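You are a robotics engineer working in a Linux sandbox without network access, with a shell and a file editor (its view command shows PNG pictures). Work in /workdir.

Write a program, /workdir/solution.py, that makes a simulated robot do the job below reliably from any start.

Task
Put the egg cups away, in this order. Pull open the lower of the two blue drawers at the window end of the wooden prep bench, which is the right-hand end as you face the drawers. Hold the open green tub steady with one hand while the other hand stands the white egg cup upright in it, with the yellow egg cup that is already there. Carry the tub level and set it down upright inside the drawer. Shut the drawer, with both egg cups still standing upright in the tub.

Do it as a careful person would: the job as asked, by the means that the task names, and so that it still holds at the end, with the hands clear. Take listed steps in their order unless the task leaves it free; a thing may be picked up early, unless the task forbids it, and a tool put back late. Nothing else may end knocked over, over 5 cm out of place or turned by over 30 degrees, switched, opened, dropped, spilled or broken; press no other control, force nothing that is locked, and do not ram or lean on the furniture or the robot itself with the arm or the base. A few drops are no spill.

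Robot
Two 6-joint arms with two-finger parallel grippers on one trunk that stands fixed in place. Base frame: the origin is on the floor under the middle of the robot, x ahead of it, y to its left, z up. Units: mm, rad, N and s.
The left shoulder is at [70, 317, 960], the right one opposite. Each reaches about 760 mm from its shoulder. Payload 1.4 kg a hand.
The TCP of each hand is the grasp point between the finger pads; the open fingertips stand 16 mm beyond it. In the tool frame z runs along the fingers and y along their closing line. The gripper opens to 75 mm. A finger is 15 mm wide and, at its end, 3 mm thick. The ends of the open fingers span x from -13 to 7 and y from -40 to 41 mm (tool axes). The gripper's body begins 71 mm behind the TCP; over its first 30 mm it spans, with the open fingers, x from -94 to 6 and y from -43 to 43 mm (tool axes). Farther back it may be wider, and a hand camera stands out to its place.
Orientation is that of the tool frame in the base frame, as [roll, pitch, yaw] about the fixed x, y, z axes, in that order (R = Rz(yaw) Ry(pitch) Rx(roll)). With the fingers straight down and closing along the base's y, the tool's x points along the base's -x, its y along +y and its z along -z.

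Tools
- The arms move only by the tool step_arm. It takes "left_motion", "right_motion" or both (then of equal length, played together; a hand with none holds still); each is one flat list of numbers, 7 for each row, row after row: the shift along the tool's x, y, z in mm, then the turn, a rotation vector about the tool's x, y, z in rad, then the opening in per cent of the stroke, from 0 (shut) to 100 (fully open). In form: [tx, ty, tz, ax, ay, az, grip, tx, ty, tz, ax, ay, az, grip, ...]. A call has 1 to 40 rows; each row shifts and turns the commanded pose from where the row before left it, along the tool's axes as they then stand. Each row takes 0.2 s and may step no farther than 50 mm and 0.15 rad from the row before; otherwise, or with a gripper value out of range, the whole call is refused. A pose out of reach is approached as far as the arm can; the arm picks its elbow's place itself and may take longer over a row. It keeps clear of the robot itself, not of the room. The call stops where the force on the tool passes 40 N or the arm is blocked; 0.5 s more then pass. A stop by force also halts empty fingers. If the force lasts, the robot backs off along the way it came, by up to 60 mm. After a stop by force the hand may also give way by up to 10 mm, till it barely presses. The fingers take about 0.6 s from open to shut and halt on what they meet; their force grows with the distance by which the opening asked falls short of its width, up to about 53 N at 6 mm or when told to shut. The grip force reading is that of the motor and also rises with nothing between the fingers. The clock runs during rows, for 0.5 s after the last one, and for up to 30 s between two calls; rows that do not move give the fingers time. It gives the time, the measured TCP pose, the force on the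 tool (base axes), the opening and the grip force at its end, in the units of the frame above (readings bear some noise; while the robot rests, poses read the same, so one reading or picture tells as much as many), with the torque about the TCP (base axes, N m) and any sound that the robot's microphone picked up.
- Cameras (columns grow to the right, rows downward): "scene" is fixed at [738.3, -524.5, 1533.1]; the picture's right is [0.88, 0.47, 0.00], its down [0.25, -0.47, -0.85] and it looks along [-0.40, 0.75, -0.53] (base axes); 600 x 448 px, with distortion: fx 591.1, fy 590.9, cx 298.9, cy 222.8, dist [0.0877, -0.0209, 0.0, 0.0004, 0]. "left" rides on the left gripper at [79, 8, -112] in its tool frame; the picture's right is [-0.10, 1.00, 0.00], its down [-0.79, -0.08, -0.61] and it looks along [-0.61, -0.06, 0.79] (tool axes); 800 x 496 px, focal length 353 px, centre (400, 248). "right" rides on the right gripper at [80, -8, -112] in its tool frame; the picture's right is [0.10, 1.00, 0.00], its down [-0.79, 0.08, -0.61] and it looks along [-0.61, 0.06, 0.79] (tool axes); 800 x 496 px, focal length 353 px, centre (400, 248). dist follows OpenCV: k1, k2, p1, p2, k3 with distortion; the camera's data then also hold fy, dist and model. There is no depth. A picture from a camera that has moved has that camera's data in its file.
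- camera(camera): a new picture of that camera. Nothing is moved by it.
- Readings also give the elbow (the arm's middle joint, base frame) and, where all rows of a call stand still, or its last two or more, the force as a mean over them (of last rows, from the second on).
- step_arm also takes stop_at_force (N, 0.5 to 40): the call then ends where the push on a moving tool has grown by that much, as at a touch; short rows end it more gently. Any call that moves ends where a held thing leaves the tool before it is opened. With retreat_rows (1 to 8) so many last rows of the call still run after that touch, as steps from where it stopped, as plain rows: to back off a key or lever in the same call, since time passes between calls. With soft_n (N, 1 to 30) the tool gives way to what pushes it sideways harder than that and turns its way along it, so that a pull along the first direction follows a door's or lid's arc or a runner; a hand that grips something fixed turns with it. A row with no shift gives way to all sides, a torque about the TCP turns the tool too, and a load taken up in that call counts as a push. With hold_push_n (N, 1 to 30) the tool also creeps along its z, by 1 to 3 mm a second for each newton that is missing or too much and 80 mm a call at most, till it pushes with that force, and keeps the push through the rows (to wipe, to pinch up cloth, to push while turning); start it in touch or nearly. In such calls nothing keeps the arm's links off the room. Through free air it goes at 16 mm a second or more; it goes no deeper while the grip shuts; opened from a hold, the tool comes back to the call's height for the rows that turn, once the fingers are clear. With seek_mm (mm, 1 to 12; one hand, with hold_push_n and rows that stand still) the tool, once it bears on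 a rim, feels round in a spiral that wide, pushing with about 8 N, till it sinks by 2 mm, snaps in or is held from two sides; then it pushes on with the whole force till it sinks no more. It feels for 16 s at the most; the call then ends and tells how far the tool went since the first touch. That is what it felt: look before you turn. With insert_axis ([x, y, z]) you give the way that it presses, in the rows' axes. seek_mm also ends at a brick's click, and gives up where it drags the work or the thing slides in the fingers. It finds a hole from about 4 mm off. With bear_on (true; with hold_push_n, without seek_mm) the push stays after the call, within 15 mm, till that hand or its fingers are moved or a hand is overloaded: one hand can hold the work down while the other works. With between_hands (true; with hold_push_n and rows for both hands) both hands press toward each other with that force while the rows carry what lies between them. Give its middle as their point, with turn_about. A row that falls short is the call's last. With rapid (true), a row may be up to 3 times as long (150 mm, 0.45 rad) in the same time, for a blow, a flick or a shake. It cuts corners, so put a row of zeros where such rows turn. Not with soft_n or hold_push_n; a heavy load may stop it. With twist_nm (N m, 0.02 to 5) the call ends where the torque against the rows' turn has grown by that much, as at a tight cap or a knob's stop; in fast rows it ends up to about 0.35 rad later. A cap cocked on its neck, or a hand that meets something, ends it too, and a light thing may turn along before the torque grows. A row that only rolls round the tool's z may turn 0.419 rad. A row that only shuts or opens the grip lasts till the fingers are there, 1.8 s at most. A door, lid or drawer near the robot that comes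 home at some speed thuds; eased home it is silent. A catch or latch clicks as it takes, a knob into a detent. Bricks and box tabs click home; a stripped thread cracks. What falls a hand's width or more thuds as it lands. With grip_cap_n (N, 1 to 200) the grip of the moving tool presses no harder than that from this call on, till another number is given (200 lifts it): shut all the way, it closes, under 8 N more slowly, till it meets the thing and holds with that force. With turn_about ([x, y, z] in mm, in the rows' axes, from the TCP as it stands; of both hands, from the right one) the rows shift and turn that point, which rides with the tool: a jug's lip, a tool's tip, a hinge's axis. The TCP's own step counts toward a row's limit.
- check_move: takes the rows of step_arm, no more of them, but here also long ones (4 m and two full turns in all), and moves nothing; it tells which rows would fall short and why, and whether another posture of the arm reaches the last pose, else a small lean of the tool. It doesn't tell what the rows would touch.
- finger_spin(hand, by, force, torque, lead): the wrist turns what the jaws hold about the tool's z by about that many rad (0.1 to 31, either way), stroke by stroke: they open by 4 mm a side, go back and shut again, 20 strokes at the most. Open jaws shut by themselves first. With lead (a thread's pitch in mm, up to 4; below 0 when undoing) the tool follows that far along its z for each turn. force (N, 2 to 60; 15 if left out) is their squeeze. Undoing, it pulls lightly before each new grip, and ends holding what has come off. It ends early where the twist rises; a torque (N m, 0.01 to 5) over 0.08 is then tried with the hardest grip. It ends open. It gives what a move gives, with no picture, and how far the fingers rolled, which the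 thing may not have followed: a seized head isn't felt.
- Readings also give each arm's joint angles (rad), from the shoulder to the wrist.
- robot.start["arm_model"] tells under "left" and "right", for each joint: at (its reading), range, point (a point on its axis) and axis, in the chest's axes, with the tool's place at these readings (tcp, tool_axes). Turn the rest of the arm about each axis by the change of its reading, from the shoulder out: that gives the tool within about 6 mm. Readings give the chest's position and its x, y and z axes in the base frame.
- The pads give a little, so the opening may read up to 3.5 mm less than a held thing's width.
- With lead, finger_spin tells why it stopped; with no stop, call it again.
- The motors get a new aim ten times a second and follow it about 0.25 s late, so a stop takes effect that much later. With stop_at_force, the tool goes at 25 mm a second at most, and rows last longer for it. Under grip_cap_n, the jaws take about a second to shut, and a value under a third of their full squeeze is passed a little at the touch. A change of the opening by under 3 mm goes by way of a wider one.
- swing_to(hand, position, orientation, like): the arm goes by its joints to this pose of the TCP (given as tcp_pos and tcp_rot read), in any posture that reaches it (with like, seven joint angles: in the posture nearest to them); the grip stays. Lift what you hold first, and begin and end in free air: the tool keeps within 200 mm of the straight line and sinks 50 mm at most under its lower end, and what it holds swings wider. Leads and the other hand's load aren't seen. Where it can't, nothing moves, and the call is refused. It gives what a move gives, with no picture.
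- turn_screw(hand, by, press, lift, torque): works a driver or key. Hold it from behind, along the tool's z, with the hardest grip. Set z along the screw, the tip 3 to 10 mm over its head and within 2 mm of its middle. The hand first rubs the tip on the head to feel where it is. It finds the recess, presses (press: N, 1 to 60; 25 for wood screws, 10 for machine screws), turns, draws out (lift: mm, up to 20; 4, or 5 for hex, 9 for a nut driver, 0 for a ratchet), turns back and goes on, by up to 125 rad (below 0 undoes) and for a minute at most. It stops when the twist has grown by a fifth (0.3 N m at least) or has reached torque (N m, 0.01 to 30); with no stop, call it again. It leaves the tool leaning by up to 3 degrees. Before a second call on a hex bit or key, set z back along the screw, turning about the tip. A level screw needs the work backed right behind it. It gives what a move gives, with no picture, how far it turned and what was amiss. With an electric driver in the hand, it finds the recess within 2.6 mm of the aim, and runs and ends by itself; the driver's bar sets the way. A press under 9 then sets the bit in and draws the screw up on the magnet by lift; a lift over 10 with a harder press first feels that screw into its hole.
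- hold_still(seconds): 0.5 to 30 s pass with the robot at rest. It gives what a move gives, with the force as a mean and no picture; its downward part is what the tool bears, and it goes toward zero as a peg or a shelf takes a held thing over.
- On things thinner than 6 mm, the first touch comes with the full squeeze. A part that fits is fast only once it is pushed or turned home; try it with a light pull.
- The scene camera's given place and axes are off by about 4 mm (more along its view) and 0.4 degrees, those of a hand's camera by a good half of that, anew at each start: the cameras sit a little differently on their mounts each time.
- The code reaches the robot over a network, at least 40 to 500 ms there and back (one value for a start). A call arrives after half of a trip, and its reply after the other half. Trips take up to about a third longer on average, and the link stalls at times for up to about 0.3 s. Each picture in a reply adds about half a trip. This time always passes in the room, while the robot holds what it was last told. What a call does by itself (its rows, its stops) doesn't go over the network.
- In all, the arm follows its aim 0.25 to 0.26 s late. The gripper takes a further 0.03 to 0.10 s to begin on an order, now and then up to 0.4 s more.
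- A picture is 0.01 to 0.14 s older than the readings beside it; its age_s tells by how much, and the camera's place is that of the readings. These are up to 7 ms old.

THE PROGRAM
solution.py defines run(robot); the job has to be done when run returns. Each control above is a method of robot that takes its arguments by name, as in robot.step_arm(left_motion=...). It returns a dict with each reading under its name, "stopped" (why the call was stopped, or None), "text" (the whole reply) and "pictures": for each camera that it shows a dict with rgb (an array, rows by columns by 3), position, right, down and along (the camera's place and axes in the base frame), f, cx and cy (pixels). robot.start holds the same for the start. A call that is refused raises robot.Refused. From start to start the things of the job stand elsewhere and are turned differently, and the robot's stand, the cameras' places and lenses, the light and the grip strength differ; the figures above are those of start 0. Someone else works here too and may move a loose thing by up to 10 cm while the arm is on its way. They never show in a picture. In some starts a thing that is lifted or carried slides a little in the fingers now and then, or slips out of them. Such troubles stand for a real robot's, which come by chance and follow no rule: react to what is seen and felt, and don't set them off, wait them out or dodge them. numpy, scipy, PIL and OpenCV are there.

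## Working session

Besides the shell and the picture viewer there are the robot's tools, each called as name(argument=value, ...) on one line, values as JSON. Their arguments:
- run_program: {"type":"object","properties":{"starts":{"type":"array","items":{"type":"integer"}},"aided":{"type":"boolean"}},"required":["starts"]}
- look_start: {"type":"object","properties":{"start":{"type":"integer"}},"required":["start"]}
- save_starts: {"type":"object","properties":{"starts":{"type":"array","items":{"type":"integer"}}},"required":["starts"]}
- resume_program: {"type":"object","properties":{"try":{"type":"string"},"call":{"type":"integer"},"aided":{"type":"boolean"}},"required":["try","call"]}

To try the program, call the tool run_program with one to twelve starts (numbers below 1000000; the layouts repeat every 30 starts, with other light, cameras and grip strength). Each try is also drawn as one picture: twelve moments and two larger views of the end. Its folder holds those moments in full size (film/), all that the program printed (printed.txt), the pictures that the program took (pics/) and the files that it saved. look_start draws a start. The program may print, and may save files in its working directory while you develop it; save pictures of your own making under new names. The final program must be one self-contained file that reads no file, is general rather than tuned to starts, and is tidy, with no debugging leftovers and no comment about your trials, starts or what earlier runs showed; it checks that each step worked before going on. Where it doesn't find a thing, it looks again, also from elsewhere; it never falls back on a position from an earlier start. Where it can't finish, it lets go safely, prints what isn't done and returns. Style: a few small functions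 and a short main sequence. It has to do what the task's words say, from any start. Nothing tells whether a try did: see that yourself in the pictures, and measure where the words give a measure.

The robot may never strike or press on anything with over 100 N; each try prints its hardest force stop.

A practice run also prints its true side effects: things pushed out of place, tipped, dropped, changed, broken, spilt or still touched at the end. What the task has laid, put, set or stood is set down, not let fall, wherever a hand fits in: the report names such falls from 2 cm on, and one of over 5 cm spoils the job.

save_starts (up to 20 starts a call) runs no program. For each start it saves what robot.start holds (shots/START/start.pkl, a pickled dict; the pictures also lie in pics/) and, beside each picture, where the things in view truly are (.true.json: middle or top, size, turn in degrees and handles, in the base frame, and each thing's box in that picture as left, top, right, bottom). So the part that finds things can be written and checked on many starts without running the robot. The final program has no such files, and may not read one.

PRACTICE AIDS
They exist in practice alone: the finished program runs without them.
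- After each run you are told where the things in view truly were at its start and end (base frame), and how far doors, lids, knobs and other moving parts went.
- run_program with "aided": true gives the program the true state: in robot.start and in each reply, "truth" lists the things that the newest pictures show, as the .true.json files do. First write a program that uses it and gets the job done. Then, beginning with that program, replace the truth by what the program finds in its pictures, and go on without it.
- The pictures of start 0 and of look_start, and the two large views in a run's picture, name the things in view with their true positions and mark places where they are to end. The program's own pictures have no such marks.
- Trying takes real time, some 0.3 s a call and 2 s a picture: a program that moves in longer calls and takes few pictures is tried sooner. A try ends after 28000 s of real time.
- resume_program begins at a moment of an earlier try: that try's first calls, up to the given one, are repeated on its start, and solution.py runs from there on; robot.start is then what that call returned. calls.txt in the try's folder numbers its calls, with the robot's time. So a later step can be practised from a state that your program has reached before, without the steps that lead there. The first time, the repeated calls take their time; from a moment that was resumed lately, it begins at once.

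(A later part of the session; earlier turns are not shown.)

View /workdir/dev/m.png

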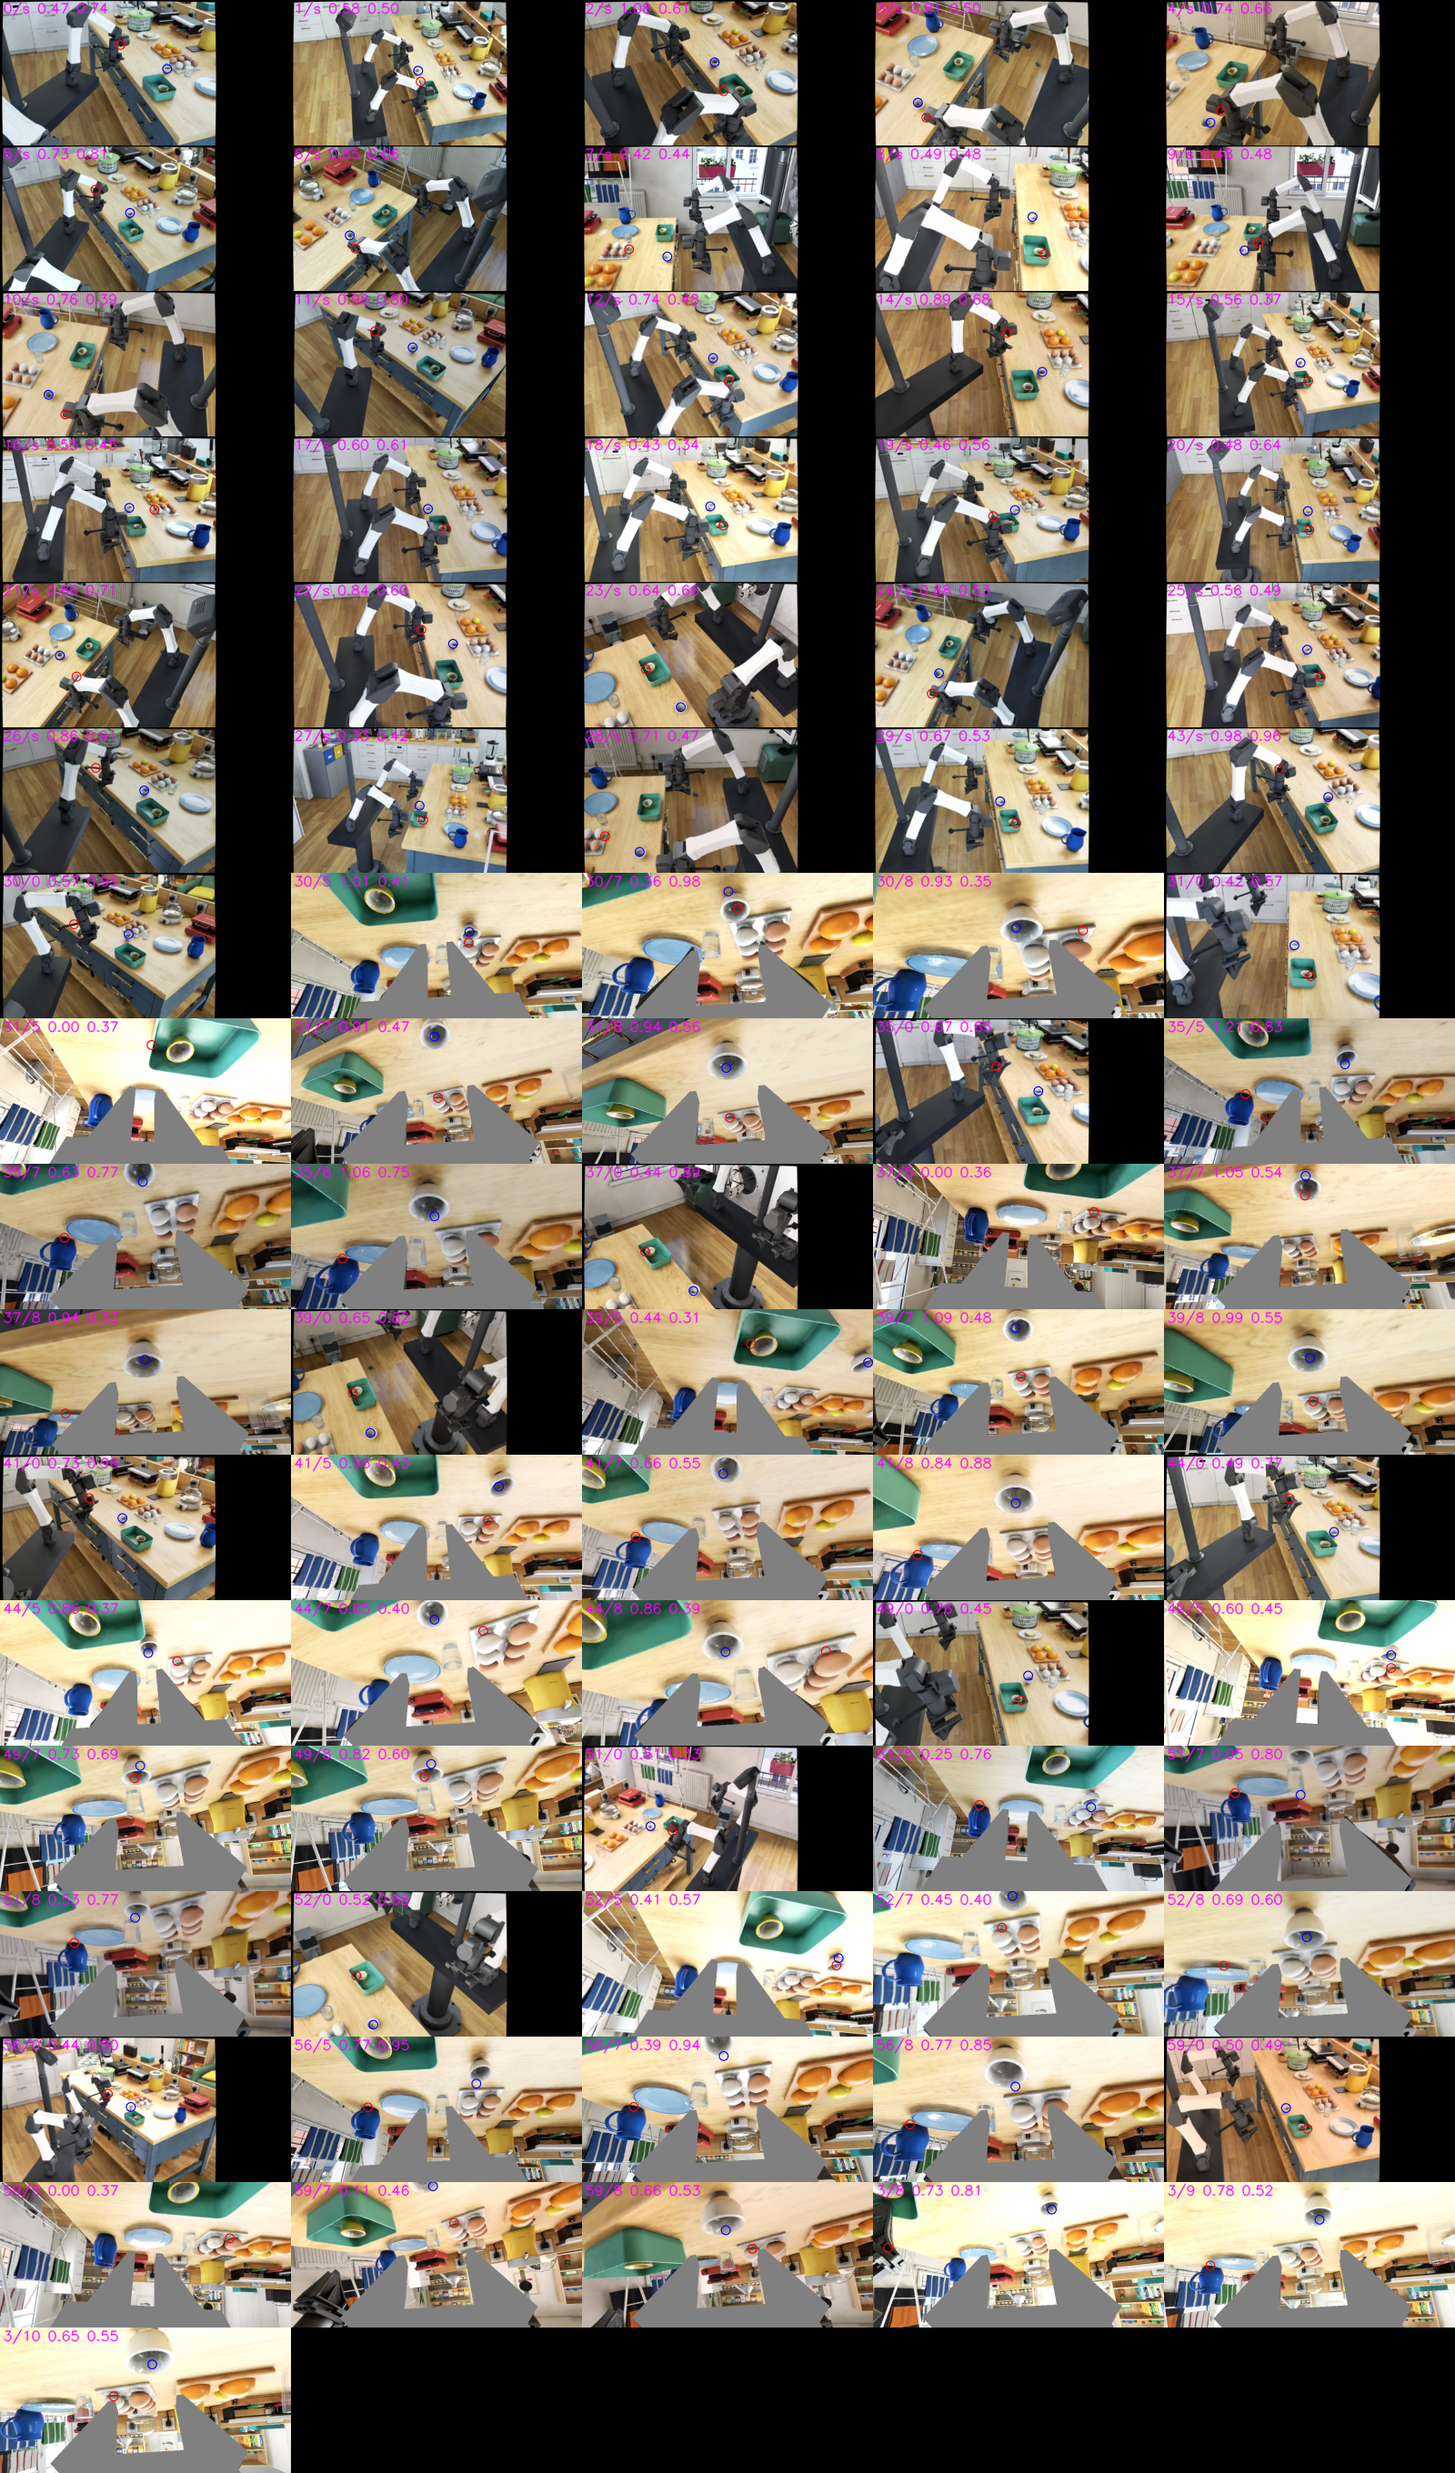

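```bash
cd /workdir && cat src/a_core.py && cat dev/mk.sh dev/hook.py
```

```text
"""Put the egg cups away: open the drawer, fill the tub, stow the tub, shut the drawer.

Units are mm and degrees, poses are 4 x 4 matrices. The bench's frame lies on the floor under the
handle of the shut drawer, the tub's and a cup's under their middles; x points away from the robot.
"""
import itertools

import cv2
import numpy as np
from numpy.linalg import inv, norm
from scipy.spatial.transform import Rotation

BENCH_TOP, SLAB_UNDERSIDE, SLAB_FRONT, BENCH_END = 880, 841, 6, -299
FACE_X, LEG_Y, LEG_WIDTH, DRAWER_PITCH = 40, -275, 57, 434
LOWER_BAR, UPPER_BAR, BAR_HALF, BAR_RADIUS, POST_Y = 638, 772, 84, 6, 64
PANEL_BACK, PANEL_BOTTOM, PANEL_TOP, PANEL_HALF = 58, 571, 703, 215
BOX_FRONT, BOX_SIDE, BOX_FLOOR, BOX_TOP = 70, 194, 598, 680
TUB_HALF, TUB_CORNER, TUB_HEIGHT, TUB_FLOOR = np.array([58.0, 83.0]), 17.5, 55, 4
CUP_RADIUS, CUP_MOUTH, CUP_HEIGHT = 26.3, 22.5, 37
FINGER = [[x, y, 18] for x in (-8, 8) for y in (-2, 5)] + [[x, y, -62] for x in (-40, 9) for y in (-2, 26)]
PALM = list(itertools.product((-60, 12), (-50, 50), (-60, -100)))
PLINTH = np.array([[-100, -430, 790], [150, 430, 852]])
SIDE = {"left": 1, "right": -1}
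STROKE = 75.0


class Trouble(Exception):
    """A step of the job cannot be finished."""


# ---------------------------------------------------------------- poses

def shift(x=0.0, y=0.0, z=0.0):
    pose = np.eye(4)
    pose[:3, 3] = x, y, z
    return pose


def spin(vector):
    pose = np.eye(4)
    pose[:3, :3] = Rotation.from_rotvec(vector, degrees=True).as_matrix()
    return pose


def spin_between(start, end):
    """The rotation vector from one pose to another, in the axes of the first."""
    return Rotation.from_matrix(start[:3, :3].T @ end[:3, :3]).as_rotvec(degrees=True)


def apply(pose, points):
    return np.asarray(points, float) @ pose[:3, :3].T + pose[:3, 3]


def distance(start, end):
    return norm((end - start)[:3, 3])


def upright(point, heading):
    return shift(*point) @ spin([0, 0, heading])


def heading_of(pose):
    return np.degrees(np.arctan2(pose[1, 0], pose[0, 0]))


def lean_of(pose):
    return np.degrees(np.arccos(np.clip(pose[2, 2], -1, 1)))


def tool(point, heading, pitch, roll=0.0):
    """A hand at the point, whose fingers point along the heading and slope down by the pitch."""
    return upright(point, heading) @ spin([0, pitch + 90, 0]) @ spin([0, 0, roll])


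def blend(start, end, part):
    pose = start @ spin(part * spin_between(start, end))
    pose[:3, 3] += part * (end - start)[:3, 3]
    return pose


# ---------------------------------------------------------------- arms

def shoulder(hand):
    return np.array([60.0, 300.0 * SIDE[hand], 960.0])


def bearing(hand, point):
    x, y = (np.asarray(point) - shoulder(hand))[:2]
    return np.degrees(np.arctan2(y, x))


def slack(hand, pose):
    """About how many mm the arm has to spare at the pose: in reach, in its joints, to the plinth."""
    wrist = apply(pose, [-44, 0, -166.3])
    plane = spin([0, 0, bearing(hand, wrist)])[:3, :3]
    across, _, along = (plane.T @ pose[:3, :3]).T
    slope = np.arctan2(along[0], along[2]) % (2 * np.pi)
    knuckle = wrist - 74 * plane @ [np.sin(slope), 0, np.cos(slope)]
    out, _, up = plane.T @ (knuckle - shoulder(hand)) - [20, 0, 0]
    span = np.hypot(out, up)
    bend = np.arccos(np.clip((span ** 2 - 264 ** 2 - 252 ** 2) / (2 * 264 * 252), -1, 1))
    lift = np.arctan2(out, up) - np.arctan2(252 * np.sin(bend), 264 + 252 * np.cos(bend))
    roll = np.arccos(np.clip(across @ [np.cos(slope), 0, -np.sin(slope)], -1, 1))
    spare = min(2.0 - lift, 2.75 - bend, 1.5 - abs(slope - lift - bend - 0.24),
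                1.3 - abs(np.arcsin(np.clip(along[1], -1, 1))), 2.0 - roll)
    hull = np.vstack([apply(pose, [[-44, 0, -z] for z in (90, 130, 166)]), (wrist + knuckle) / 2, knuckle])
    gaps = norm(hull - np.clip(hull, *PLINTH), axis=1) - [68, 68, 68, 64, 54]
    return min(516 - span, 200 * spare, gaps.min())


class Arm:
    """One arm. Its poses are the readings, corrected by what its camera has shown of known things."""

    def __init__(self, robot, hand):
        self.robot, self.hand, self.side = robot, hand, SIDE[hand]
        self.home = tool([290, 320 * self.side, 1040], 7 - 8 * self.side, 70)
        self.errors, self.opening, self.load = (np.eye(4), np.eye(4)), STROKE, None
        self.take(robot.start)
        self.command = self.reading

    def take(self, reply):
        self.reading = shift(*reply[self.hand + "_tcp_pos"])
        self.reading[:3, :3] = Rotation.from_euler("xyz", reply[self.hand + "_tcp_rot"]).as_matrix()
        self.width = reply[self.hand + "_gripper_width"]

    @property
    def pose(self):
        return self.errors[0] @ self.reading @ self.errors[1]

    def as_read(self, pose):
        return inv(self.errors[0]) @ pose @ inv(self.errors[1])

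    def calibrate(self, seen, true):
        """Correct the arm's poses, given a thing's pose as its camera saw it and as it truly is."""
        pose = true @ inv(seen) @ self.pose
        self.errors = shift(*(pose - self.reading)[:3, 3]), spin(spin_between(self.reading, pose))

    def spare(self, *poses):
        return min(slack(self.hand, self.as_read(pose)) for pose in poses)

    def choose(self, options, poses_for=lambda pose: [pose], spare=18):
        """The first option whose poses are well in reach, or else the one that comes nearest to it."""
        return max(options, key=lambda option: min(spare, self.spare(*poses_for(option))))

    def look(self):
        return View(self.robot.camera(camera=self.hand)["pictures"][self.hand], self)

    def drive(self, knots, speed, rest=1, **options):
        """Lead the command through the knots, starting and ending gently. Tells what ended the move."""
        knots = [self.command, *knots]
        lengths = [max(distance(a, b), 4.5 * norm(spin_between(a, b)), 1e-6) for a, b in zip(knots, knots[1:])]
        marks = np.cumsum([0] + lengths)
        count = int(np.ceil(marks[-1] / (0.2 * speed)))
        steps = np.array([1 / 3, 2 / 3] + [1] * (count - 1) + [2 / 3, 1 / 3] if count > 1 else [1])
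        places = np.interp(np.cumsum(steps) / steps.sum() * marks[-1], marks, range(len(knots)))
        path = [blend(knots[int(p)], knots[min(int(p) + 1, len(lengths))], p % 1) for p in places] + [knots[-1]] * rest
        for first in range(0, len(path), 40):
            rows = []
            for pose in path[first:first + 40]:
                rows += [*(inv(self.command) @ pose)[:3, 3], *np.radians(spin_between(self.command, pose)),
                         100 * self.opening / STROKE]
                self.command = pose
            reply = self.robot.step_arm(**{self.hand + "_motion": [float(x) for x in rows]}, **options)
            self.take(reply)
            if reply["stopped"] or "short" in reply["text"]:
                self.command = self.reading
                return "blocked" if reply["stopped"] else "short"
        return "done"

    def move(self, *goals, speed=150):
        """Move through the goals, leading by as much as the soft joints give at the start."""
        sag, droop = shift(*(self.command - self.reading)[:3, 3]), spin(spin_between(self.reading, self.command))
        return self.drive([sag @ self.as_read(goal) @ droop for goal in goals], speed)

    def go(self, *goals, speed=150, within=4.0):
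        """Move freely through the goals, then make up for what is missed of the last. Tells whether it is there."""
        for _ in range(4):
            if self.move(*goals, speed=speed) == "blocked":
                return False
            goals = goals[-1:]
            if max(distance(goals[0], self.pose), 2 * norm(spin_between(self.pose, goals[0]))) < within:
                break
        return distance(goals[0], self.pose) < 2 * within + 2

    def press(self, *goals, speed):
        """Move through the goals against a resistance, then take the strain off where the hand has got to."""
        sag = shift(*(self.command - self.reading)[:3, 3])
        self.move(*goals, speed=speed)
        self.drive([sag @ self.reading], speed)

    def grip(self, opening, force=200):
        """Set the jaws' opening; 0 squeezes with the force. Tells the width at which they halt."""
        self.opening = opening
        self.drive([self.command], 100, rest=3, grip_cap_n=force)
        return self.width
#!/bin/sh
cd /workdir; cat src/a_core.py src/b_vision.py src/c_steps.py > solution.py
[ "$1" = final ] || cat dev/hook.py >> solution.py
python -c "import ast;ast.parse(open('solution.py').read())"

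# ---- development wrapper
import pickle as _pk, sys as _sys, builtins as _b
_LOG=[]; _run=run; _TR=[]; _print=_b.print; _fit=fit
np.set_printoptions(precision=1,suppress=True,linewidth=200)
def _fmt(a): return ' '.join('%.2f'%x if isinstance(x,(float,np.floating)) else _fmt(x) if isinstance(x,list) else str(x) for x in a)
def print(*a):
    _TR.append('>> '+_fmt(a))
    if _sys._getframe(1).f_code.co_name=='run': _print(_fmt(a))
def fit(view,model,guess,spread,grain,*a,**k):
    r=_fit(view,model,guess,spread,grain,*a,**k); name=getattr(model,'__name__','?')
    _LOG[-1][3].setdefault('fits',[]).append((name,guess,list(spread),grain,r,apply(r[0],model(apply(inv(r[0]),view.eye))[:,0])))
    _TR.append('   fit %s q %.2f seen %s head %.1f lean %.1f d %s'%(name,r[2],r[0][:3,3],heading_of(r[0]),lean_of(r[0]),(r[0]-guess)[:3,3]))
    return r
class _Spy:
    def __init__(s,r): s.r=r; s.start=r.start; s.Refused=r.Refused; s.last=r.start; s.truth=r.start.get('truth'); s.n=0
    def __getattr__(s,name):
        f=getattr(s.r,name)
        def g(**kw):
            fr=_sys._getframe(1); st=[]
            while fr and fr.f_code.co_name!='run': st.append(fr.f_code.co_name); fr=fr.f_back
            r=f(**kw); s.truth=r.get('truth',s.truth); s.n+=1
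            arm=_sys._getframe(1).f_locals.get('self')
            if name=='camera':
                corr=arm.pose@inv(arm.reading) if isinstance(arm,Arm) else np.eye(4)
                _LOG.append(('%d:%s'%(len(_LOG),'<'.join(st[1:3])),kw['camera'],r['pictures'][kw['camera']],dict(truth=s.truth,corr=corr,last={k:v for k,v in s.last.items() if k not in('pictures','left','right','scene','truth')})))
                tr=' '.join('%s%s t%s y%s'%(t['name'][:3],[round(c) for c in t['centre']],t.get('tilt'),t.get('yaw')) for t in r.get('truth') or [] if t['name'] in('egg cup','laundry pod tub'))
                _TR.append('  #%d [pic %d %s] %s'%(s.n,len(_LOG)-1,kw['camera'],tr))
            elif name!='check_move':
                s.last=r; h='left' if 'left_motion' in kw else 'right'; lag=''
                if isinstance(arm,Arm): lag=str(np.round(np.array(r[h+'_tcp_pos'])-arm.command[:3,3],1))
                extra=[l for l in r['text'].split('\n') if not l.startswith(('left_','right_','clock','chest','left joints','right joints'))]
                _TR.append(_fmt(['  #%d %.1f %s %s'%(s.n,r['clock'],h[0],'<'.join([x for x in st[1:] if x not in('move',)][:3])),np.array(r[h+'_tcp_pos']).round().astype(int),'lag',lag,'w',str(r[h+'_gripper_width']),r['stopped'] or '',*extra]))
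            return r
        return g
def run(robot):
    try: _run(_Spy(robot))
    finally:
        for x in _LOG:
            x[2]['rgb']=cv2.imencode('.png',x[2]['rgb'])[1]
        _pk.dump(_LOG,open('log.pkl','wb')); open('trace.txt','w').write('\n'.join(_TR)+'\n')
```

```bash
cd /workdir && cat src/b_vision.py
```

```text
# ---------------------------------------------------------------- seeing
# A model gives, for an eye in the thing's frame, points on the thing's edges. Each comes with a second
# point further along the edge and with the change of colour from the edge's left to its right.

BLUER, GREENER = np.array([-2.0, 0, 2]), np.array([-3.0, 3, 0])
STIFF = 2.0
TO_WOOD = np.array([5.0, 0, -3.5])
MORE_RED, MORE_BLUE = np.array([4.0, 0, 0]), np.array([0, 0, 4.0])


def edge(start, end, change, count):
    points, way = np.linspace(start, end, count), np.subtract(end, start)
    return np.stack([points, points + way / norm(way), [change] * count], 1)


def loop(half, corner, height, change, count):
    """A level rectangle with round corners, run round so that its outside is on the right."""
    angles = np.linspace(0.001, 2 * np.pi + 0.001, 361)
    rays = np.stack([np.cos(angles), np.sin(angles)], 1)
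    line = np.sign(rays) * (half - corner) + corner * rays
    marks = np.cumsum([0, *norm(np.diff(line, axis=0), axis=1)])
    places = np.linspace(0, marks[-1], count, endpoint=False)[:, None] + [0, 1]
    points = np.stack([np.interp(places, marks, axis) for axis in line.T] + [np.full(places.shape, height)], -1)
    return np.concatenate([points, np.tile(change, (count, 1, 1))], 1)


def faces(edges, eye, flare):
    """Which points of a loop lie on a side that is turned to the eye."""
    normals = np.cross(edges[:, 1] - edges[:, 0], [0, 0, 1]) - [0, 0, flare]
    return np.sum(normals * (eye - edges[:, 0]), 1) > 0


def bar_model(eye, y=0, z=LOWER_BAR, count=24):
    middle, half = np.array([0, y, z]), np.array([0, BAR_HALF, 0])
    side = np.cross(half, eye - middle)
    side *= BAR_RADIUS / norm(side)
    edges = []
    for way in (1, -1):
        edges.append(edge(middle + way * (side - half), middle + way * (side + half), BLUER, count))
        edges.append(edge(middle + way * (half + side / 2), middle + way * (half - side / 2), BLUER, count // 8))
    return np.vstack(edges)


def bench_model(eye):
    slab = SLAB_FRONT if eye[2] > SLAB_UNDERSIDE else FACE_X
    inner = FACE_X + (LEG_WIDTH if eye[1] > LEG_Y + LEG_WIDTH else 0)
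    return np.vstack([
        edge([slab, 700, SLAB_UNDERSIDE], [slab, LEG_Y + 40, SLAB_UNDERSIDE], BLUER, 50),
        edge([FACE_X, -PANEL_HALF, PANEL_BOTTOM], [FACE_X, 700, PANEL_BOTTOM], BLUER, 50),
        edge([FACE_X, LEG_Y, 800], [FACE_X, LEG_Y, 150], BLUER, 36),
        edge([inner, LEG_Y + LEG_WIDTH, 150], [inner, LEG_Y + LEG_WIDTH, 480], BLUER, 12),
        *(bar_model(eye, y, z, 8 if y else 24) for y in (0, DRAWER_PITCH) for z in (LOWER_BAR, UPPER_BAR))])


def tub_model(eye):
    top = loop(TUB_HALF + 2, TUB_CORNER + 2, TUB_HEIGHT, -GREENER, 60)
    bottom = loop(TUB_HALF - 5.4, 15, 0, -GREENER, 60)
    return np.vstack([loop(TUB_HALF, TUB_CORNER, TUB_HEIGHT, MORE_RED, 80),
                      top[~faces(top, eye, 0.13)], bottom[faces(bottom, eye, 0.13)]])


def cup_model(eye, ground=TO_WOOD):
    mouth = loop(CUP_MOUTH, CUP_MOUTH, CUP_HEIGHT - 0.5, MORE_BLUE * 0.6 if ground is TO_WOOD else MORE_RED * 0.6, 70)
    toward = mouth[:, 0, :2] @ eye[:2] / norm(eye[:2]) > 0.25 * CUP_MOUTH
    return np.vstack([mouth[toward], loop(CUP_RADIUS, CUP_RADIUS, CUP_HEIGHT - 1, ground, 44)])


def cup_in_tub_model(eye):
    return cup_model(eye, -MORE_RED)


class View:
    """A picture without distortion and without the gripper, and the geometry of its camera."""

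    def __init__(self, picture, arm=None):
        lens = np.array([[picture["f"], 0, picture["cx"]], [0, picture.get("fy", picture["f"]), picture["cy"]], [0, 0, 1.0]])
        correction = arm.pose @ inv(arm.reading) if arm else np.eye(4)
        self.focus, self.eye = picture["f"], apply(correction, picture["position"])
        self.matrix = lens @ [picture["right"], picture["down"], picture["along"]] @ correction[:3, :3].T
        rgb = cv2.undistort(picture["rgb"].astype(np.float32), lens, np.float64(picture.get("dist", [0] * 5)))
        self.log = np.log(cv2.GaussianBlur(rgb, (0, 0), 0.6) + 15)
        for way in (1, -1) if arm else ():
            finger = [[x, way * (arm.width / 2 + y), z] for x, y, z in FINGER]
            for part in finger, PALM:
                outline = cv2.convexHull(np.int32(self.project(apply(arm.pose, part))))
                cv2.fillConvexPoly(self.log, outline, [np.nan] * 3)

    def project(self, points):
        rays = (points - self.eye) @ self.matrix.T
        return rays[..., :2] / np.maximum(rays[..., 2:], 1)

    def across(self, poses, edges):
        """The pixels of the edges' points at the poses, and the directions to the edges' right, as complex numbers."""
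        cameras = np.float32(self.matrix @ (shift(*-self.eye) @ poses)[:, :3])
        points = np.float32(np.insert(edges[:, :2], 3, 1, axis=2)).transpose(1, 2, 0)
        here, ahead = ((rays[:, 0] + 1j * rays[:, 1]) / np.maximum(rays[:, 2], 1) for rays in cameras @ points[:, None])
        return here, 1j * (ahead - here) / (abs(ahead - here) + 1e-9)

    def colours(self, pixels):
        """The logarithms of red, green and blue at the pixels; nan where hidden."""
        return cv2.remap(self.log, np.float32(pixels.real), np.float32(pixels.imag), cv2.INTER_LINEAR, borderValue=[np.nan] * 3)

    def contrast(self, pixels, step, edges):
        """How much the colour changes across the pixels as it should at the edges."""
        return np.einsum("knc,nc->kn", self.colours(pixels + step) - self.colours(pixels - step), np.float32(edges[:, 2]))


def varied(guess, eye, changes):
    """The guess changed by x, y, z, a turn about itself, and two tilts of the camera about the eye."""
    changes = np.atleast_2d(changes)
    turns = Rotation.from_rotvec(changes[:, 3:4] * [0, 0, 1], degrees=True)
    tilts = Rotation.from_rotvec(changes[:, [4, 5, 5]] * [1, 1, 0], degrees=True)
    poses = np.tile(guess, (len(changes), 1, 1))
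    poses[:, :3, :3] = (tilts * turns).as_matrix() @ guess[:3, :3]
    poses[:, :3, 3] = eye + tilts.apply(guess[:3, 3] + changes[:, :3] - eye)
    return poses


def fit(view, model, guess, spread, grain):
    """Search round the guess, from the grain in mm down to pixels, then snap the model to the edges.

    Gives the pose as seen, that pose without the camera's errors, and the share of edges that match."""
    random, spread, best = np.random.default_rng(0), np.array(spread, float), np.zeros((1, 6))

    def edges_at(change):
        return model(apply(inv(varied(guess, view.eye, change * spread)[0]), view.eye))

    for count, size in zip([6000] + [700] * 7, 0.5 ** np.array([0, 2, 2, 3, 3, 4, 5, 6])):
        trials = np.vstack([best, random.choice(best, count) + size * random.normal(size=(count, 6))])
        edges, poses = edges_at(best[0]), varied(guess, view.eye, trials * spread)
        pixels, normals = view.across(poses, edges)
        scale = view.focus / norm(apply(poses[0], edges[:, 0].mean(0)) - view.eye)
        width = float(max(grain * size ** 0.6 * scale, 1.2))
        scores = np.nan_to_num(np.tanh(view.contrast(pixels, width * normals, edges))).mean(1)
        best = trials[np.argsort(0.004 * np.sum(trials ** 2, 1) - scores)[:30]]

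    change = best[0]
    for reach in np.array([4, 2, 1, 1]) * np.clip(width / 3, 0.7, 2.5) + 0.5:
        edges, steps = edges_at(change), np.linspace(-reach, reach, 21)
        pixels, normals = view.across(varied(guess, view.eye, change * spread), edges)
        profiles = view.contrast(pixels + steps[:, None] * normals, max(1, 0.6 * scale) * normals, edges)
        shown, profiles = ~np.isnan(profiles).any(0), np.nan_to_num(profiles)
        weights = np.clip(profiles - 0.7 * profiles.max(0), 0, None) + 1e-9
        found = pixels + normals * (steps @ weights / weights.sum(0))
        sure = shown & (profiles.max(0) > 0.25)

        for _ in range(3):
            moved, _ = view.across(varied(guess, view.eye, (change + 0.02 * np.eye(7, 6, -1)) * spread), edges)
            misses = ((moved - found) * normals.conj()).real
            slopes, trust = (misses[1:] - misses[0]) / 0.02, sure / (1 + (3 * misses[0] / reach) ** 2)
            change = change - inv(slopes * trust @ slopes.T + STIFF * np.eye(6)) @ (slopes * trust @ misses[0] + STIFF * change)
    matches = np.sum(sure & (abs(misses[0]) < max(1.5, 1.2 * scale))) / max(shown.sum(), 0.35 * len(edges))
    return (*varied(guess, view.eye, change * spread * [[1] * 6, [1, 1, 0, 1, 0, 0]]), matches)


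def spot_cup(view, bench):
    """The place on the bench that looks most like a cup's mouth: grey, and darker than the wood all round it."""
    places = apply(bench, np.mgrid[15:285:3, BENCH_END:650:3, BENCH_TOP + CUP_HEIGHT:1e3:1e3].reshape(3, -1).T)
    ring = Rotation.from_rotvec(np.outer(range(0, 360, 30), [0, 0, 1]), degrees=True).apply([1, 0, 0])
    inside, outside = (view.colours(view.project(places[:, None] + radius * ring) @ [1, 1j]) for radius in (11, 35))
    inside = inside.mean(1, keepdims=True)
    darker = np.sort(np.nan_to_num(outside - inside)[..., 0], 1)[:, 2:6].mean(1)
    scores = np.nan_to_num(darker * (np.ptp(inside[:, 0], axis=1) < 0.3) * (darker < 1.5))
    return shift(*places[scores.argmax()]) @ shift(z=-CUP_HEIGHT), scores, places
```

```bash
cd /workdir && cat src/c_steps.py && cat dev/data.py dev/logm.py dev/z8.py
```

```text
# ---------------------------------------------------------------- steps

PULL, TUB_PINCH, CUP_PINCH = 335, 40, 33
MEETING = [450, -10, 905]


def vantage(arm, point, away, heading=None, steepest=53):
    """A pose from which the hand's camera sees the point clear of the fingers, from so far away."""
    heading = bearing(arm.hand, point) if heading is None else heading
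    back = shift(0.26 * away - 79, -8 * arm.side, 112 - 0.97 * away)
    return arm.choose([tool(point, heading, pitch) @ back for pitch in range(steepest, 31, -3)])


def find_bench(arms):
    for turn in 0, 20, -20:
        for arm in arms:
            arm.go(shift(z=0 if turn else 110) @ arm.pose, shift(x=abs(turn)) @ arm.home @ spin([0, 0, turn]), within=15)
        fits = [fit(arm.look(), bench_model, upright([520, 80, 0], 15), [70, 220, 7, 22, 2.5, 2.5], 40) for arm in arms]
        (_, first, _), (_, second, _) = fits
        if min(matches for *_, matches in fits) > 0.6 and distance(first, second) < 110:
            bench = blend(first, second, 0.5)
            for arm, (seen, *_) in zip(arms, fits):
                arm.calibrate(seen, bench)
            return bench
    raise Trouble("the bench's drawers were not found")


def bar_grip(arm, bench, pulled):
    return arm.choose([bench @ tool([-pulled, 0, LOWER_BAR], 0, pitch, 90 * arm.side) for pitch in range(42, 97, 2)], spare=8)


def open_drawer(arm, bench):
    grip = bar_grip(arm, bench, 0)
    arm.opening = 40
    arm.move(bench @ tool([-170, 0, 900], 0, 65, 63 * arm.side), grip @ shift(z=-120))
    for back in 45, 0:
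        seen, _, matches = fit(arm.look(), bench_model, bench, [12, 12, 7, 3, 2.5, 2.5], 14)
        print("bar", matches, (seen - bench)[:3, 3])
        arm.calibrate(seen, bench)
        arm.go(grip @ shift(z=-back), speed=80)
    print("width", arm.grip(0))
    path = [bar_grip(arm, bench, pulled) for pulled in range(15, PULL + 25, 15)]
    arm.press(*itertools.takewhile(lambda pose: arm.spare(pose) > 5, path), speed=80)
    end, errors = arm.pose, arm.errors
    print("end", (inv(bench) @ end)[:3, 3], arm.width)
    arm.grip(36)
    arm.go(arm.pose @ shift(z=-110), shift(x=40, z=270) @ arm.pose, arm.home, within=15)
    return end, errors


def shut_drawer(arm, bench, end, errors):
    arm.errors, arm.opening = errors, 38
    arm.go(shift(x=40, z=270) @ end, end @ shift(z=-110), end @ shift(z=-40))
    arm.look()
    arm.go(end, speed=60)
    print("width", arm.grip(0))
    pulled = -(inv(bench) @ end)[0, 3]
    arm.press(*[bar_grip(arm, bench, left) for left in np.arange(pulled - 30, -30, -15)], speed=55)
    print("end", (inv(bench) @ arm.pose)[:3, 3], arm.width)
    arm.grip(36)
    arm.go(arm.pose @ shift(z=-120), within=15)
    print("shut", fit(arm.look(), bench_model, bench, [12, 12, 7, 3, 2.5, 2.5], 14)[2])
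    arm.go(bench @ tool([-170, 0, 900], 0, 65, 63 * arm.side), arm.home, within=15)


def wall_grip(arm, tub, pitch):
    return tub @ tool([0, (TUB_HALF[1] - 0.5) * arm.side, TUB_PINCH], 0, pitch)


def stowed(bench, pulled):
    return bench @ shift(-66 - (pulled - 290) / 2, -15, BOX_FLOOR)


def pinch_tub(arm, tub, stow, held_by=None):
    """Look at the tub from near by, and pinch the end wall on the arm's side."""
    arm.opening = 30
    arm.go(vantage(arm, apply(tub, [0, 35 * arm.side, 40]), 250, heading_of(tub)), within=10)
    seen, level, matches = fit(arm.look(), tub_model, tub, [40, 40, 7, 8, 2.5, 2.5], 14)
    print("tub", matches, (seen - tub)[:3, 3], lean_of(seen))
    tub = held_by.pose @ held_by.load if held_by else level
    arm.calibrate(seen, tub)
    pitch = arm.choose(range(50, 35, -2), lambda p: [wall_grip(arm, pose, p) for pose in (shift(z=35) @ tub, *stow)])
    grip = wall_grip(arm, tub, pitch)
    arm.go(shift(z=35) @ grip @ shift(z=-25))
    seen, _, matches = fit(arm.look(), tub_model, tub, [4, 4, 4, 1.5, 1.5, 1.5], 5)
    print("tub", matches, (seen - tub)[:3, 3], lean_of(seen), "pitch", pitch)
    arm.calibrate(seen, tub)
    arm.go(grip @ shift(z=-22), grip, speed=50, within=3)
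    arm.load = inv(arm.pose) @ tub
    print("width", arm.grip(0))
    return tub


def carry(arm, *poses, speed=90, within=6):
    return arm.go(*[pose @ inv(arm.load) for pose in poses], speed=speed, within=within)


def let_go(arm, opening):
    arm.grip(opening)
    arm.load = None
    arm.move(arm.pose @ shift(z=-30), shift(z=50) @ arm.pose @ shift(z=-70), speed=70)


def fetch_tub(robot, left, right, bench, stow):
    scene = View(robot.camera(camera="scene")["pictures"]["scene"])
    tub, _, matches = fit(scene, tub_model, bench @ shift(120, 0, BENCH_TOP), [80, 100, 1, 8, 0.01, 0.01], 14)
    print("scene tub", matches, tub[:3, 3])
    arm = max((right, left), key=lambda arm: min(0, arm.spare(wall_grip(arm, tub, 36))))
    tub = pinch_tub(arm, tub, [stow] if arm is right else [])
    lifted = shift(z=25) @ tub
    if arm is left:
        carry(left, lifted, lifted @ shift(x=-150), upright([450, 40, 905], 5))
        pinch_tub(right, left.pose @ left.load, [stow], left)
        let_go(left, 30)
        left.go(left.home, within=15)
        lifted = right.pose @ right.load
    carry(right, lifted, lifted @ shift(x=-60), upright(MEETING, 40))
    right.look()


def fetch_cup(arm, bench):
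    arm.opening = STROKE
    cup = bench @ shift(140, 250, BENCH_TOP)
    for away, spread in (360, 90), (220, 45), (145, 15):
        arm.go(vantage(arm, apply(cup, [0, 0, CUP_HEIGHT]), away), within=10)
        seen, level, matches = fit(arm.look(), cup_model, cup, [spread, spread, 6, 1, 1, 1], 7)
        print("cup", matches, level[:3, 3], seen[:3, 3])
        cup = level
    arm.calibrate(seen, cup)
    point = apply(cup, [0, 0, CUP_PINCH])
    grip = arm.choose([tool(point, bearing(arm.hand, point), pitch) for pitch in range(50, 35, -2)], lambda g: [g, shift(z=25) @ g])
    arm.go(shift(z=12) @ grip @ shift(z=-35), grip, speed=50, within=2.5)
    arm.look()
    arm.load = inv(arm.pose) @ upright(cup[:3, 3], heading_of(upright(point, bearing(arm.hand, point))))
    print("width", arm.grip(0, 25))
    lifted = shift(z=25) @ arm.pose @ arm.load
    carry(arm, lifted, lifted @ shift(x=-40, z=45))
    arm.look()


def stand_cup(left, right):
    tub = right.pose @ right.load
    heading = bearing("left", tub[:3, 3])
    pose = upright(apply(tub, [0, 37, TUB_FLOOR]), heading)
    carry(left, pose @ shift(-50, 0, 115))
    view = left.look()
    seen, _, matches = fit(view, tub_model, tub, [15, 15, 10, 4, 2.5, 2.5], 12)
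    yellow, _, sure = fit(view, cup_in_tub_model, seen @ shift(z=TUB_FLOOR), [20, 35, 1, 1, 0.01, 0.01], 7)
    print("tub", matches, (seen - tub)[:3, 3], spin_between(tub, seen), "yellow", sure, (inv(seen) @ yellow)[:3, 3])
    pose = seen @ upright([-3, 39, TUB_FLOOR], heading - heading_of(seen))
    carry(left, pose @ shift(z=70), pose @ shift(z=14), speed=50, within=2.5)
    left.look()
    left.press(pose @ shift(z=-10) @ inv(left.load), speed=25)
    print("down", (inv(pose) @ left.pose @ left.load)[:3, 3])
    left.grip(left.width + 9)
    left.look()
    left.load = None
    left.move(shift(z=55) @ left.pose @ shift(z=-12), speed=50)
    left.go(vantage(left, apply(seen, [0, 0, 40]), 230), within=10)
    view = left.look()
    seen, _, matches = fit(view, tub_model, seen, [15, 15, 10, 4, 2.5, 2.5], 12)
    print("tub", matches, spin_between(tub, seen), [fit(view, cup_in_tub_model, seen @ shift(0, y, TUB_FLOOR), [12, 12, 1, 1, 0.01, 0.01], 7)[2] for y in (-25, 39)])
    left.go(left.home, within=15)


def stow_tub(arm, stow):
    above = shift(z=MEETING[2] - BOX_FLOOR) @ stow @ shift(x=-60)
    carry(arm, above, stow @ shift(-10, 0, 150), stow @ shift(z=15))
    arm.look()
    arm.press(stow @ shift(z=-14) @ inv(arm.load), speed=30)
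    print("down", (inv(stow) @ arm.pose @ arm.load)[:3, 3])
    arm.grip(24)
    arm.load = None
    arm.move(shift(z=100) @ arm.pose, speed=70)
    arm.go(vantage(arm, apply(stow, [0, 0, 40]), 260, steepest=68), within=10)
    view = arm.look()
    seen, _, matches = fit(view, tub_model, stow, [15, 15, 10, 4, 2.5, 2.5], 12)
    print("tub", matches, (inv(stow) @ seen)[:3, 3], [fit(view, cup_in_tub_model, seen @ shift(0, y, TUB_FLOOR), [12, 12, 1, 1, 0.01, 0.01], 7)[2] for y in (-25, 39)])
    arm.go(shift(z=120) @ arm.pose, arm.home, within=15)


def run(robot):
    left, right = Arm(robot, "left"), Arm(robot, "right")
    bench = find_bench((left, right))
    print(bench[:3, 3], heading_of(bench))
    puller = min((left, right), key=lambda arm: norm(bench[:3, 3] - shoulder(arm.hand)))
    end, errors = open_drawer(puller, bench)
    stow = stowed(bench, -(inv(bench) @ end)[0, 3])
    fetch_tub(robot, left, right, bench, stow)
    fetch_cup(left, bench)
    stand_cup(left, right)
    if puller is right:
        right.errors = errors
    stow_tub(right, stow)
    shut_drawer(puller, bench, end, errors)
import pickle,glob,json,cv2,numpy as np
def logs(pat):
    for d in sorted(glob.glob('/workdir/runs/'+pat)):
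        try: X=pickle.load(open(d+'/log.pkl','rb'))
        except FileNotFoundError: continue
        for x in X:
            if x[2]['rgb'].ndim<3: x[2]['rgb']=cv2.imdecode(x[2]['rgb'],1)
        yield d.split('/')[-1],int(d.split('start')[-1]),X
def truth(n):
    n=n%30; n=43 if n==13 else n
    T=[t for f in sorted(glob.glob(f'/workdir/shots/{n}/pics/*.true.json')) for t in json.load(open(f))['things']]
    d=[t for t in T if t['name'].startswith('fourth')][0]; h=np.degrees(np.arctan2(-d['axis'][1],-d['axis'][0]))
    tub=[t for t in T if t['name']=='laundry pod tub'][0]['centre']
    cups=[t['centre'] for t in T if t['name']=='egg cup']
    w=[c for c in cups if c[2]<900]; y=[c for c in cups if c[2]>900]
    return dict(bench=(d['handles'][0][:2]+[0],h),tub=(tub[:2]+[880],h),cup=(w[0][:2]+[880],0) if w else None,yellow=(y[0][:2]+[884],0) if y else None)
def shots():
    for d in sorted(glob.glob('/workdir/shots/*'),key=lambda s:int(s.split('/')[-1])):
        s=pickle.load(open(d+'/start.pkl','rb')); yield int(d.split('/')[-1]),s.get('pictures',s)
def mont(ims,cols,out='/workdir/dev/m.png'):
    h=max(i.shape[0] for i in ims); w=max(i.shape[1] for i in ims); M=np.zeros((h*((len(ims)+cols-1)//cols),w*cols,3),np.uint8)
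    for k,i in enumerate(ims): M[k//cols*h:k//cols*h+i.shape[0],k%cols*w:k%cols*w+i.shape[1]]=i
    cv2.imwrite(out,M[...,::-1])
def crop(rgb,c,r,size):
    return cv2.warpAffine(rgb,np.array([[size/2/r,0,size/2-c[0]*size/2/r],[0,size/2/r,size/2-c[1]*size/2/r]]),(size,size),flags=cv2.INTER_CUBIC)
import sys
G={}
exec(open('/workdir/src/a_core.py').read()+open('/workdir/src/b_vision.py').read(),G); globals().update({k:v for k,v in G.items() if k[0]!='_'})
class FA:
    def __init__(s,x):
        s.hand=x[1]; Arm.take(s,x[3]['last']); s.pose=x[3]['corr']@s.reading
def view(x):
    v=View(x[2],FA(x) if x[1]!='scene' else None); v.rgb=np.uint8(np.clip(np.nan_to_num(np.exp(v.log)-15,nan=128),0,255)); return v
def draw(v,model,pose,col=(255,0,0),im=None):
    im=v.rgb.copy() if im is None else im
    for p in v.project(apply(pose,model(apply(inv(pose),v.eye))[:,0])): cv2.circle(im,np.int32(np.clip(p,-9,900)*8),10,col,-1,cv2.LINE_AA,3)
    return im
def label(im,t): cv2.putText(im,t,(3,14),0,.5,(255,0,255),1,cv2.LINE_AA); return im
np.set_printoptions(precision=1,suppress=True,linewidth=200)
import sys; sys.path[:0]=['/workdir/dev']
from data import *
# usage: logm.py cols scale run:idx,idx|tagword ...
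cols,sc=int(sys.argv[1]),float(sys.argv[2]); ims=[]
for a in sys.argv[3:]:
    run,_,ids=a.partition(':')
    for d,n,X in logs(run):
        for i,x in enumerate(X):
            if ids and not any(str(i)==k if k.isdigit() else (int(k.split('-')[0])<=i<=int(k.split('-')[1])) if k[0].isdigit() else k in x[0] for k in ids.split(',')): continue
            v=view(x); im=x[2]['rgb'].copy() if x[1]!='scene' else v.rgb; t=''
            for f in x[3].get('fits',[]):
                t+=' %.2f'%f[4][2]
                for p in v.project(f[5]): cv2.circle(im,np.int32(np.clip(p,-9,900)*8),10,(255,0,0),-1,cv2.LINE_AA,3)
            ims.append(label(cv2.resize(im[:400],None,fx=sc,fy=sc,interpolation=cv2.INTER_AREA),'%d %s%s'%(n,x[0][:14],t)))
mont(ims,cols)
import sys,time; sys.path[:0]=['dev']
from data import *
S=[(n,'s',(0,'scene',p['scene'])) for n,p in shots()]+[(n,i,X[i]) for d,n,X in logs('008*') for i in(0,5,7,8)]+[(n,i,X[i]) for d,n,X in logs('009*') for i in(8,9,10)]
ims=[]; o=[]
for n,i,x in S:
    T=truth(n); B=upright(*T['bench']); v=view(x)
    if not T['cup']: continue
    c,sc,pl=spot_cup(v,B); d=norm(pl[:,:2]-T['cup'][0][:2],axis=1); t=sc[d<30].max(); f=sc[d>45].max()
    o.append('%d/%s %.2f %.2f'%(n,i,t,f))
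    if t<f+.1 or f>.25:
        im=v.rgb.copy(); cv2.circle(im,np.int32(v.project(pl[d>45][sc[d>45].argmax()])),12,(255,0,0),2); cv2.circle(im,np.int32(np.clip(v.project(pl[d.argmin()]),-50,900)),12,(0,0,255),2)
        ims.append(label(cv2.resize(im[:400],None,fx=.4,fy=.4,interpolation=cv2.INTER_AREA),o[-1]))
print(' | '.join(o))
mont(ims,5)
```

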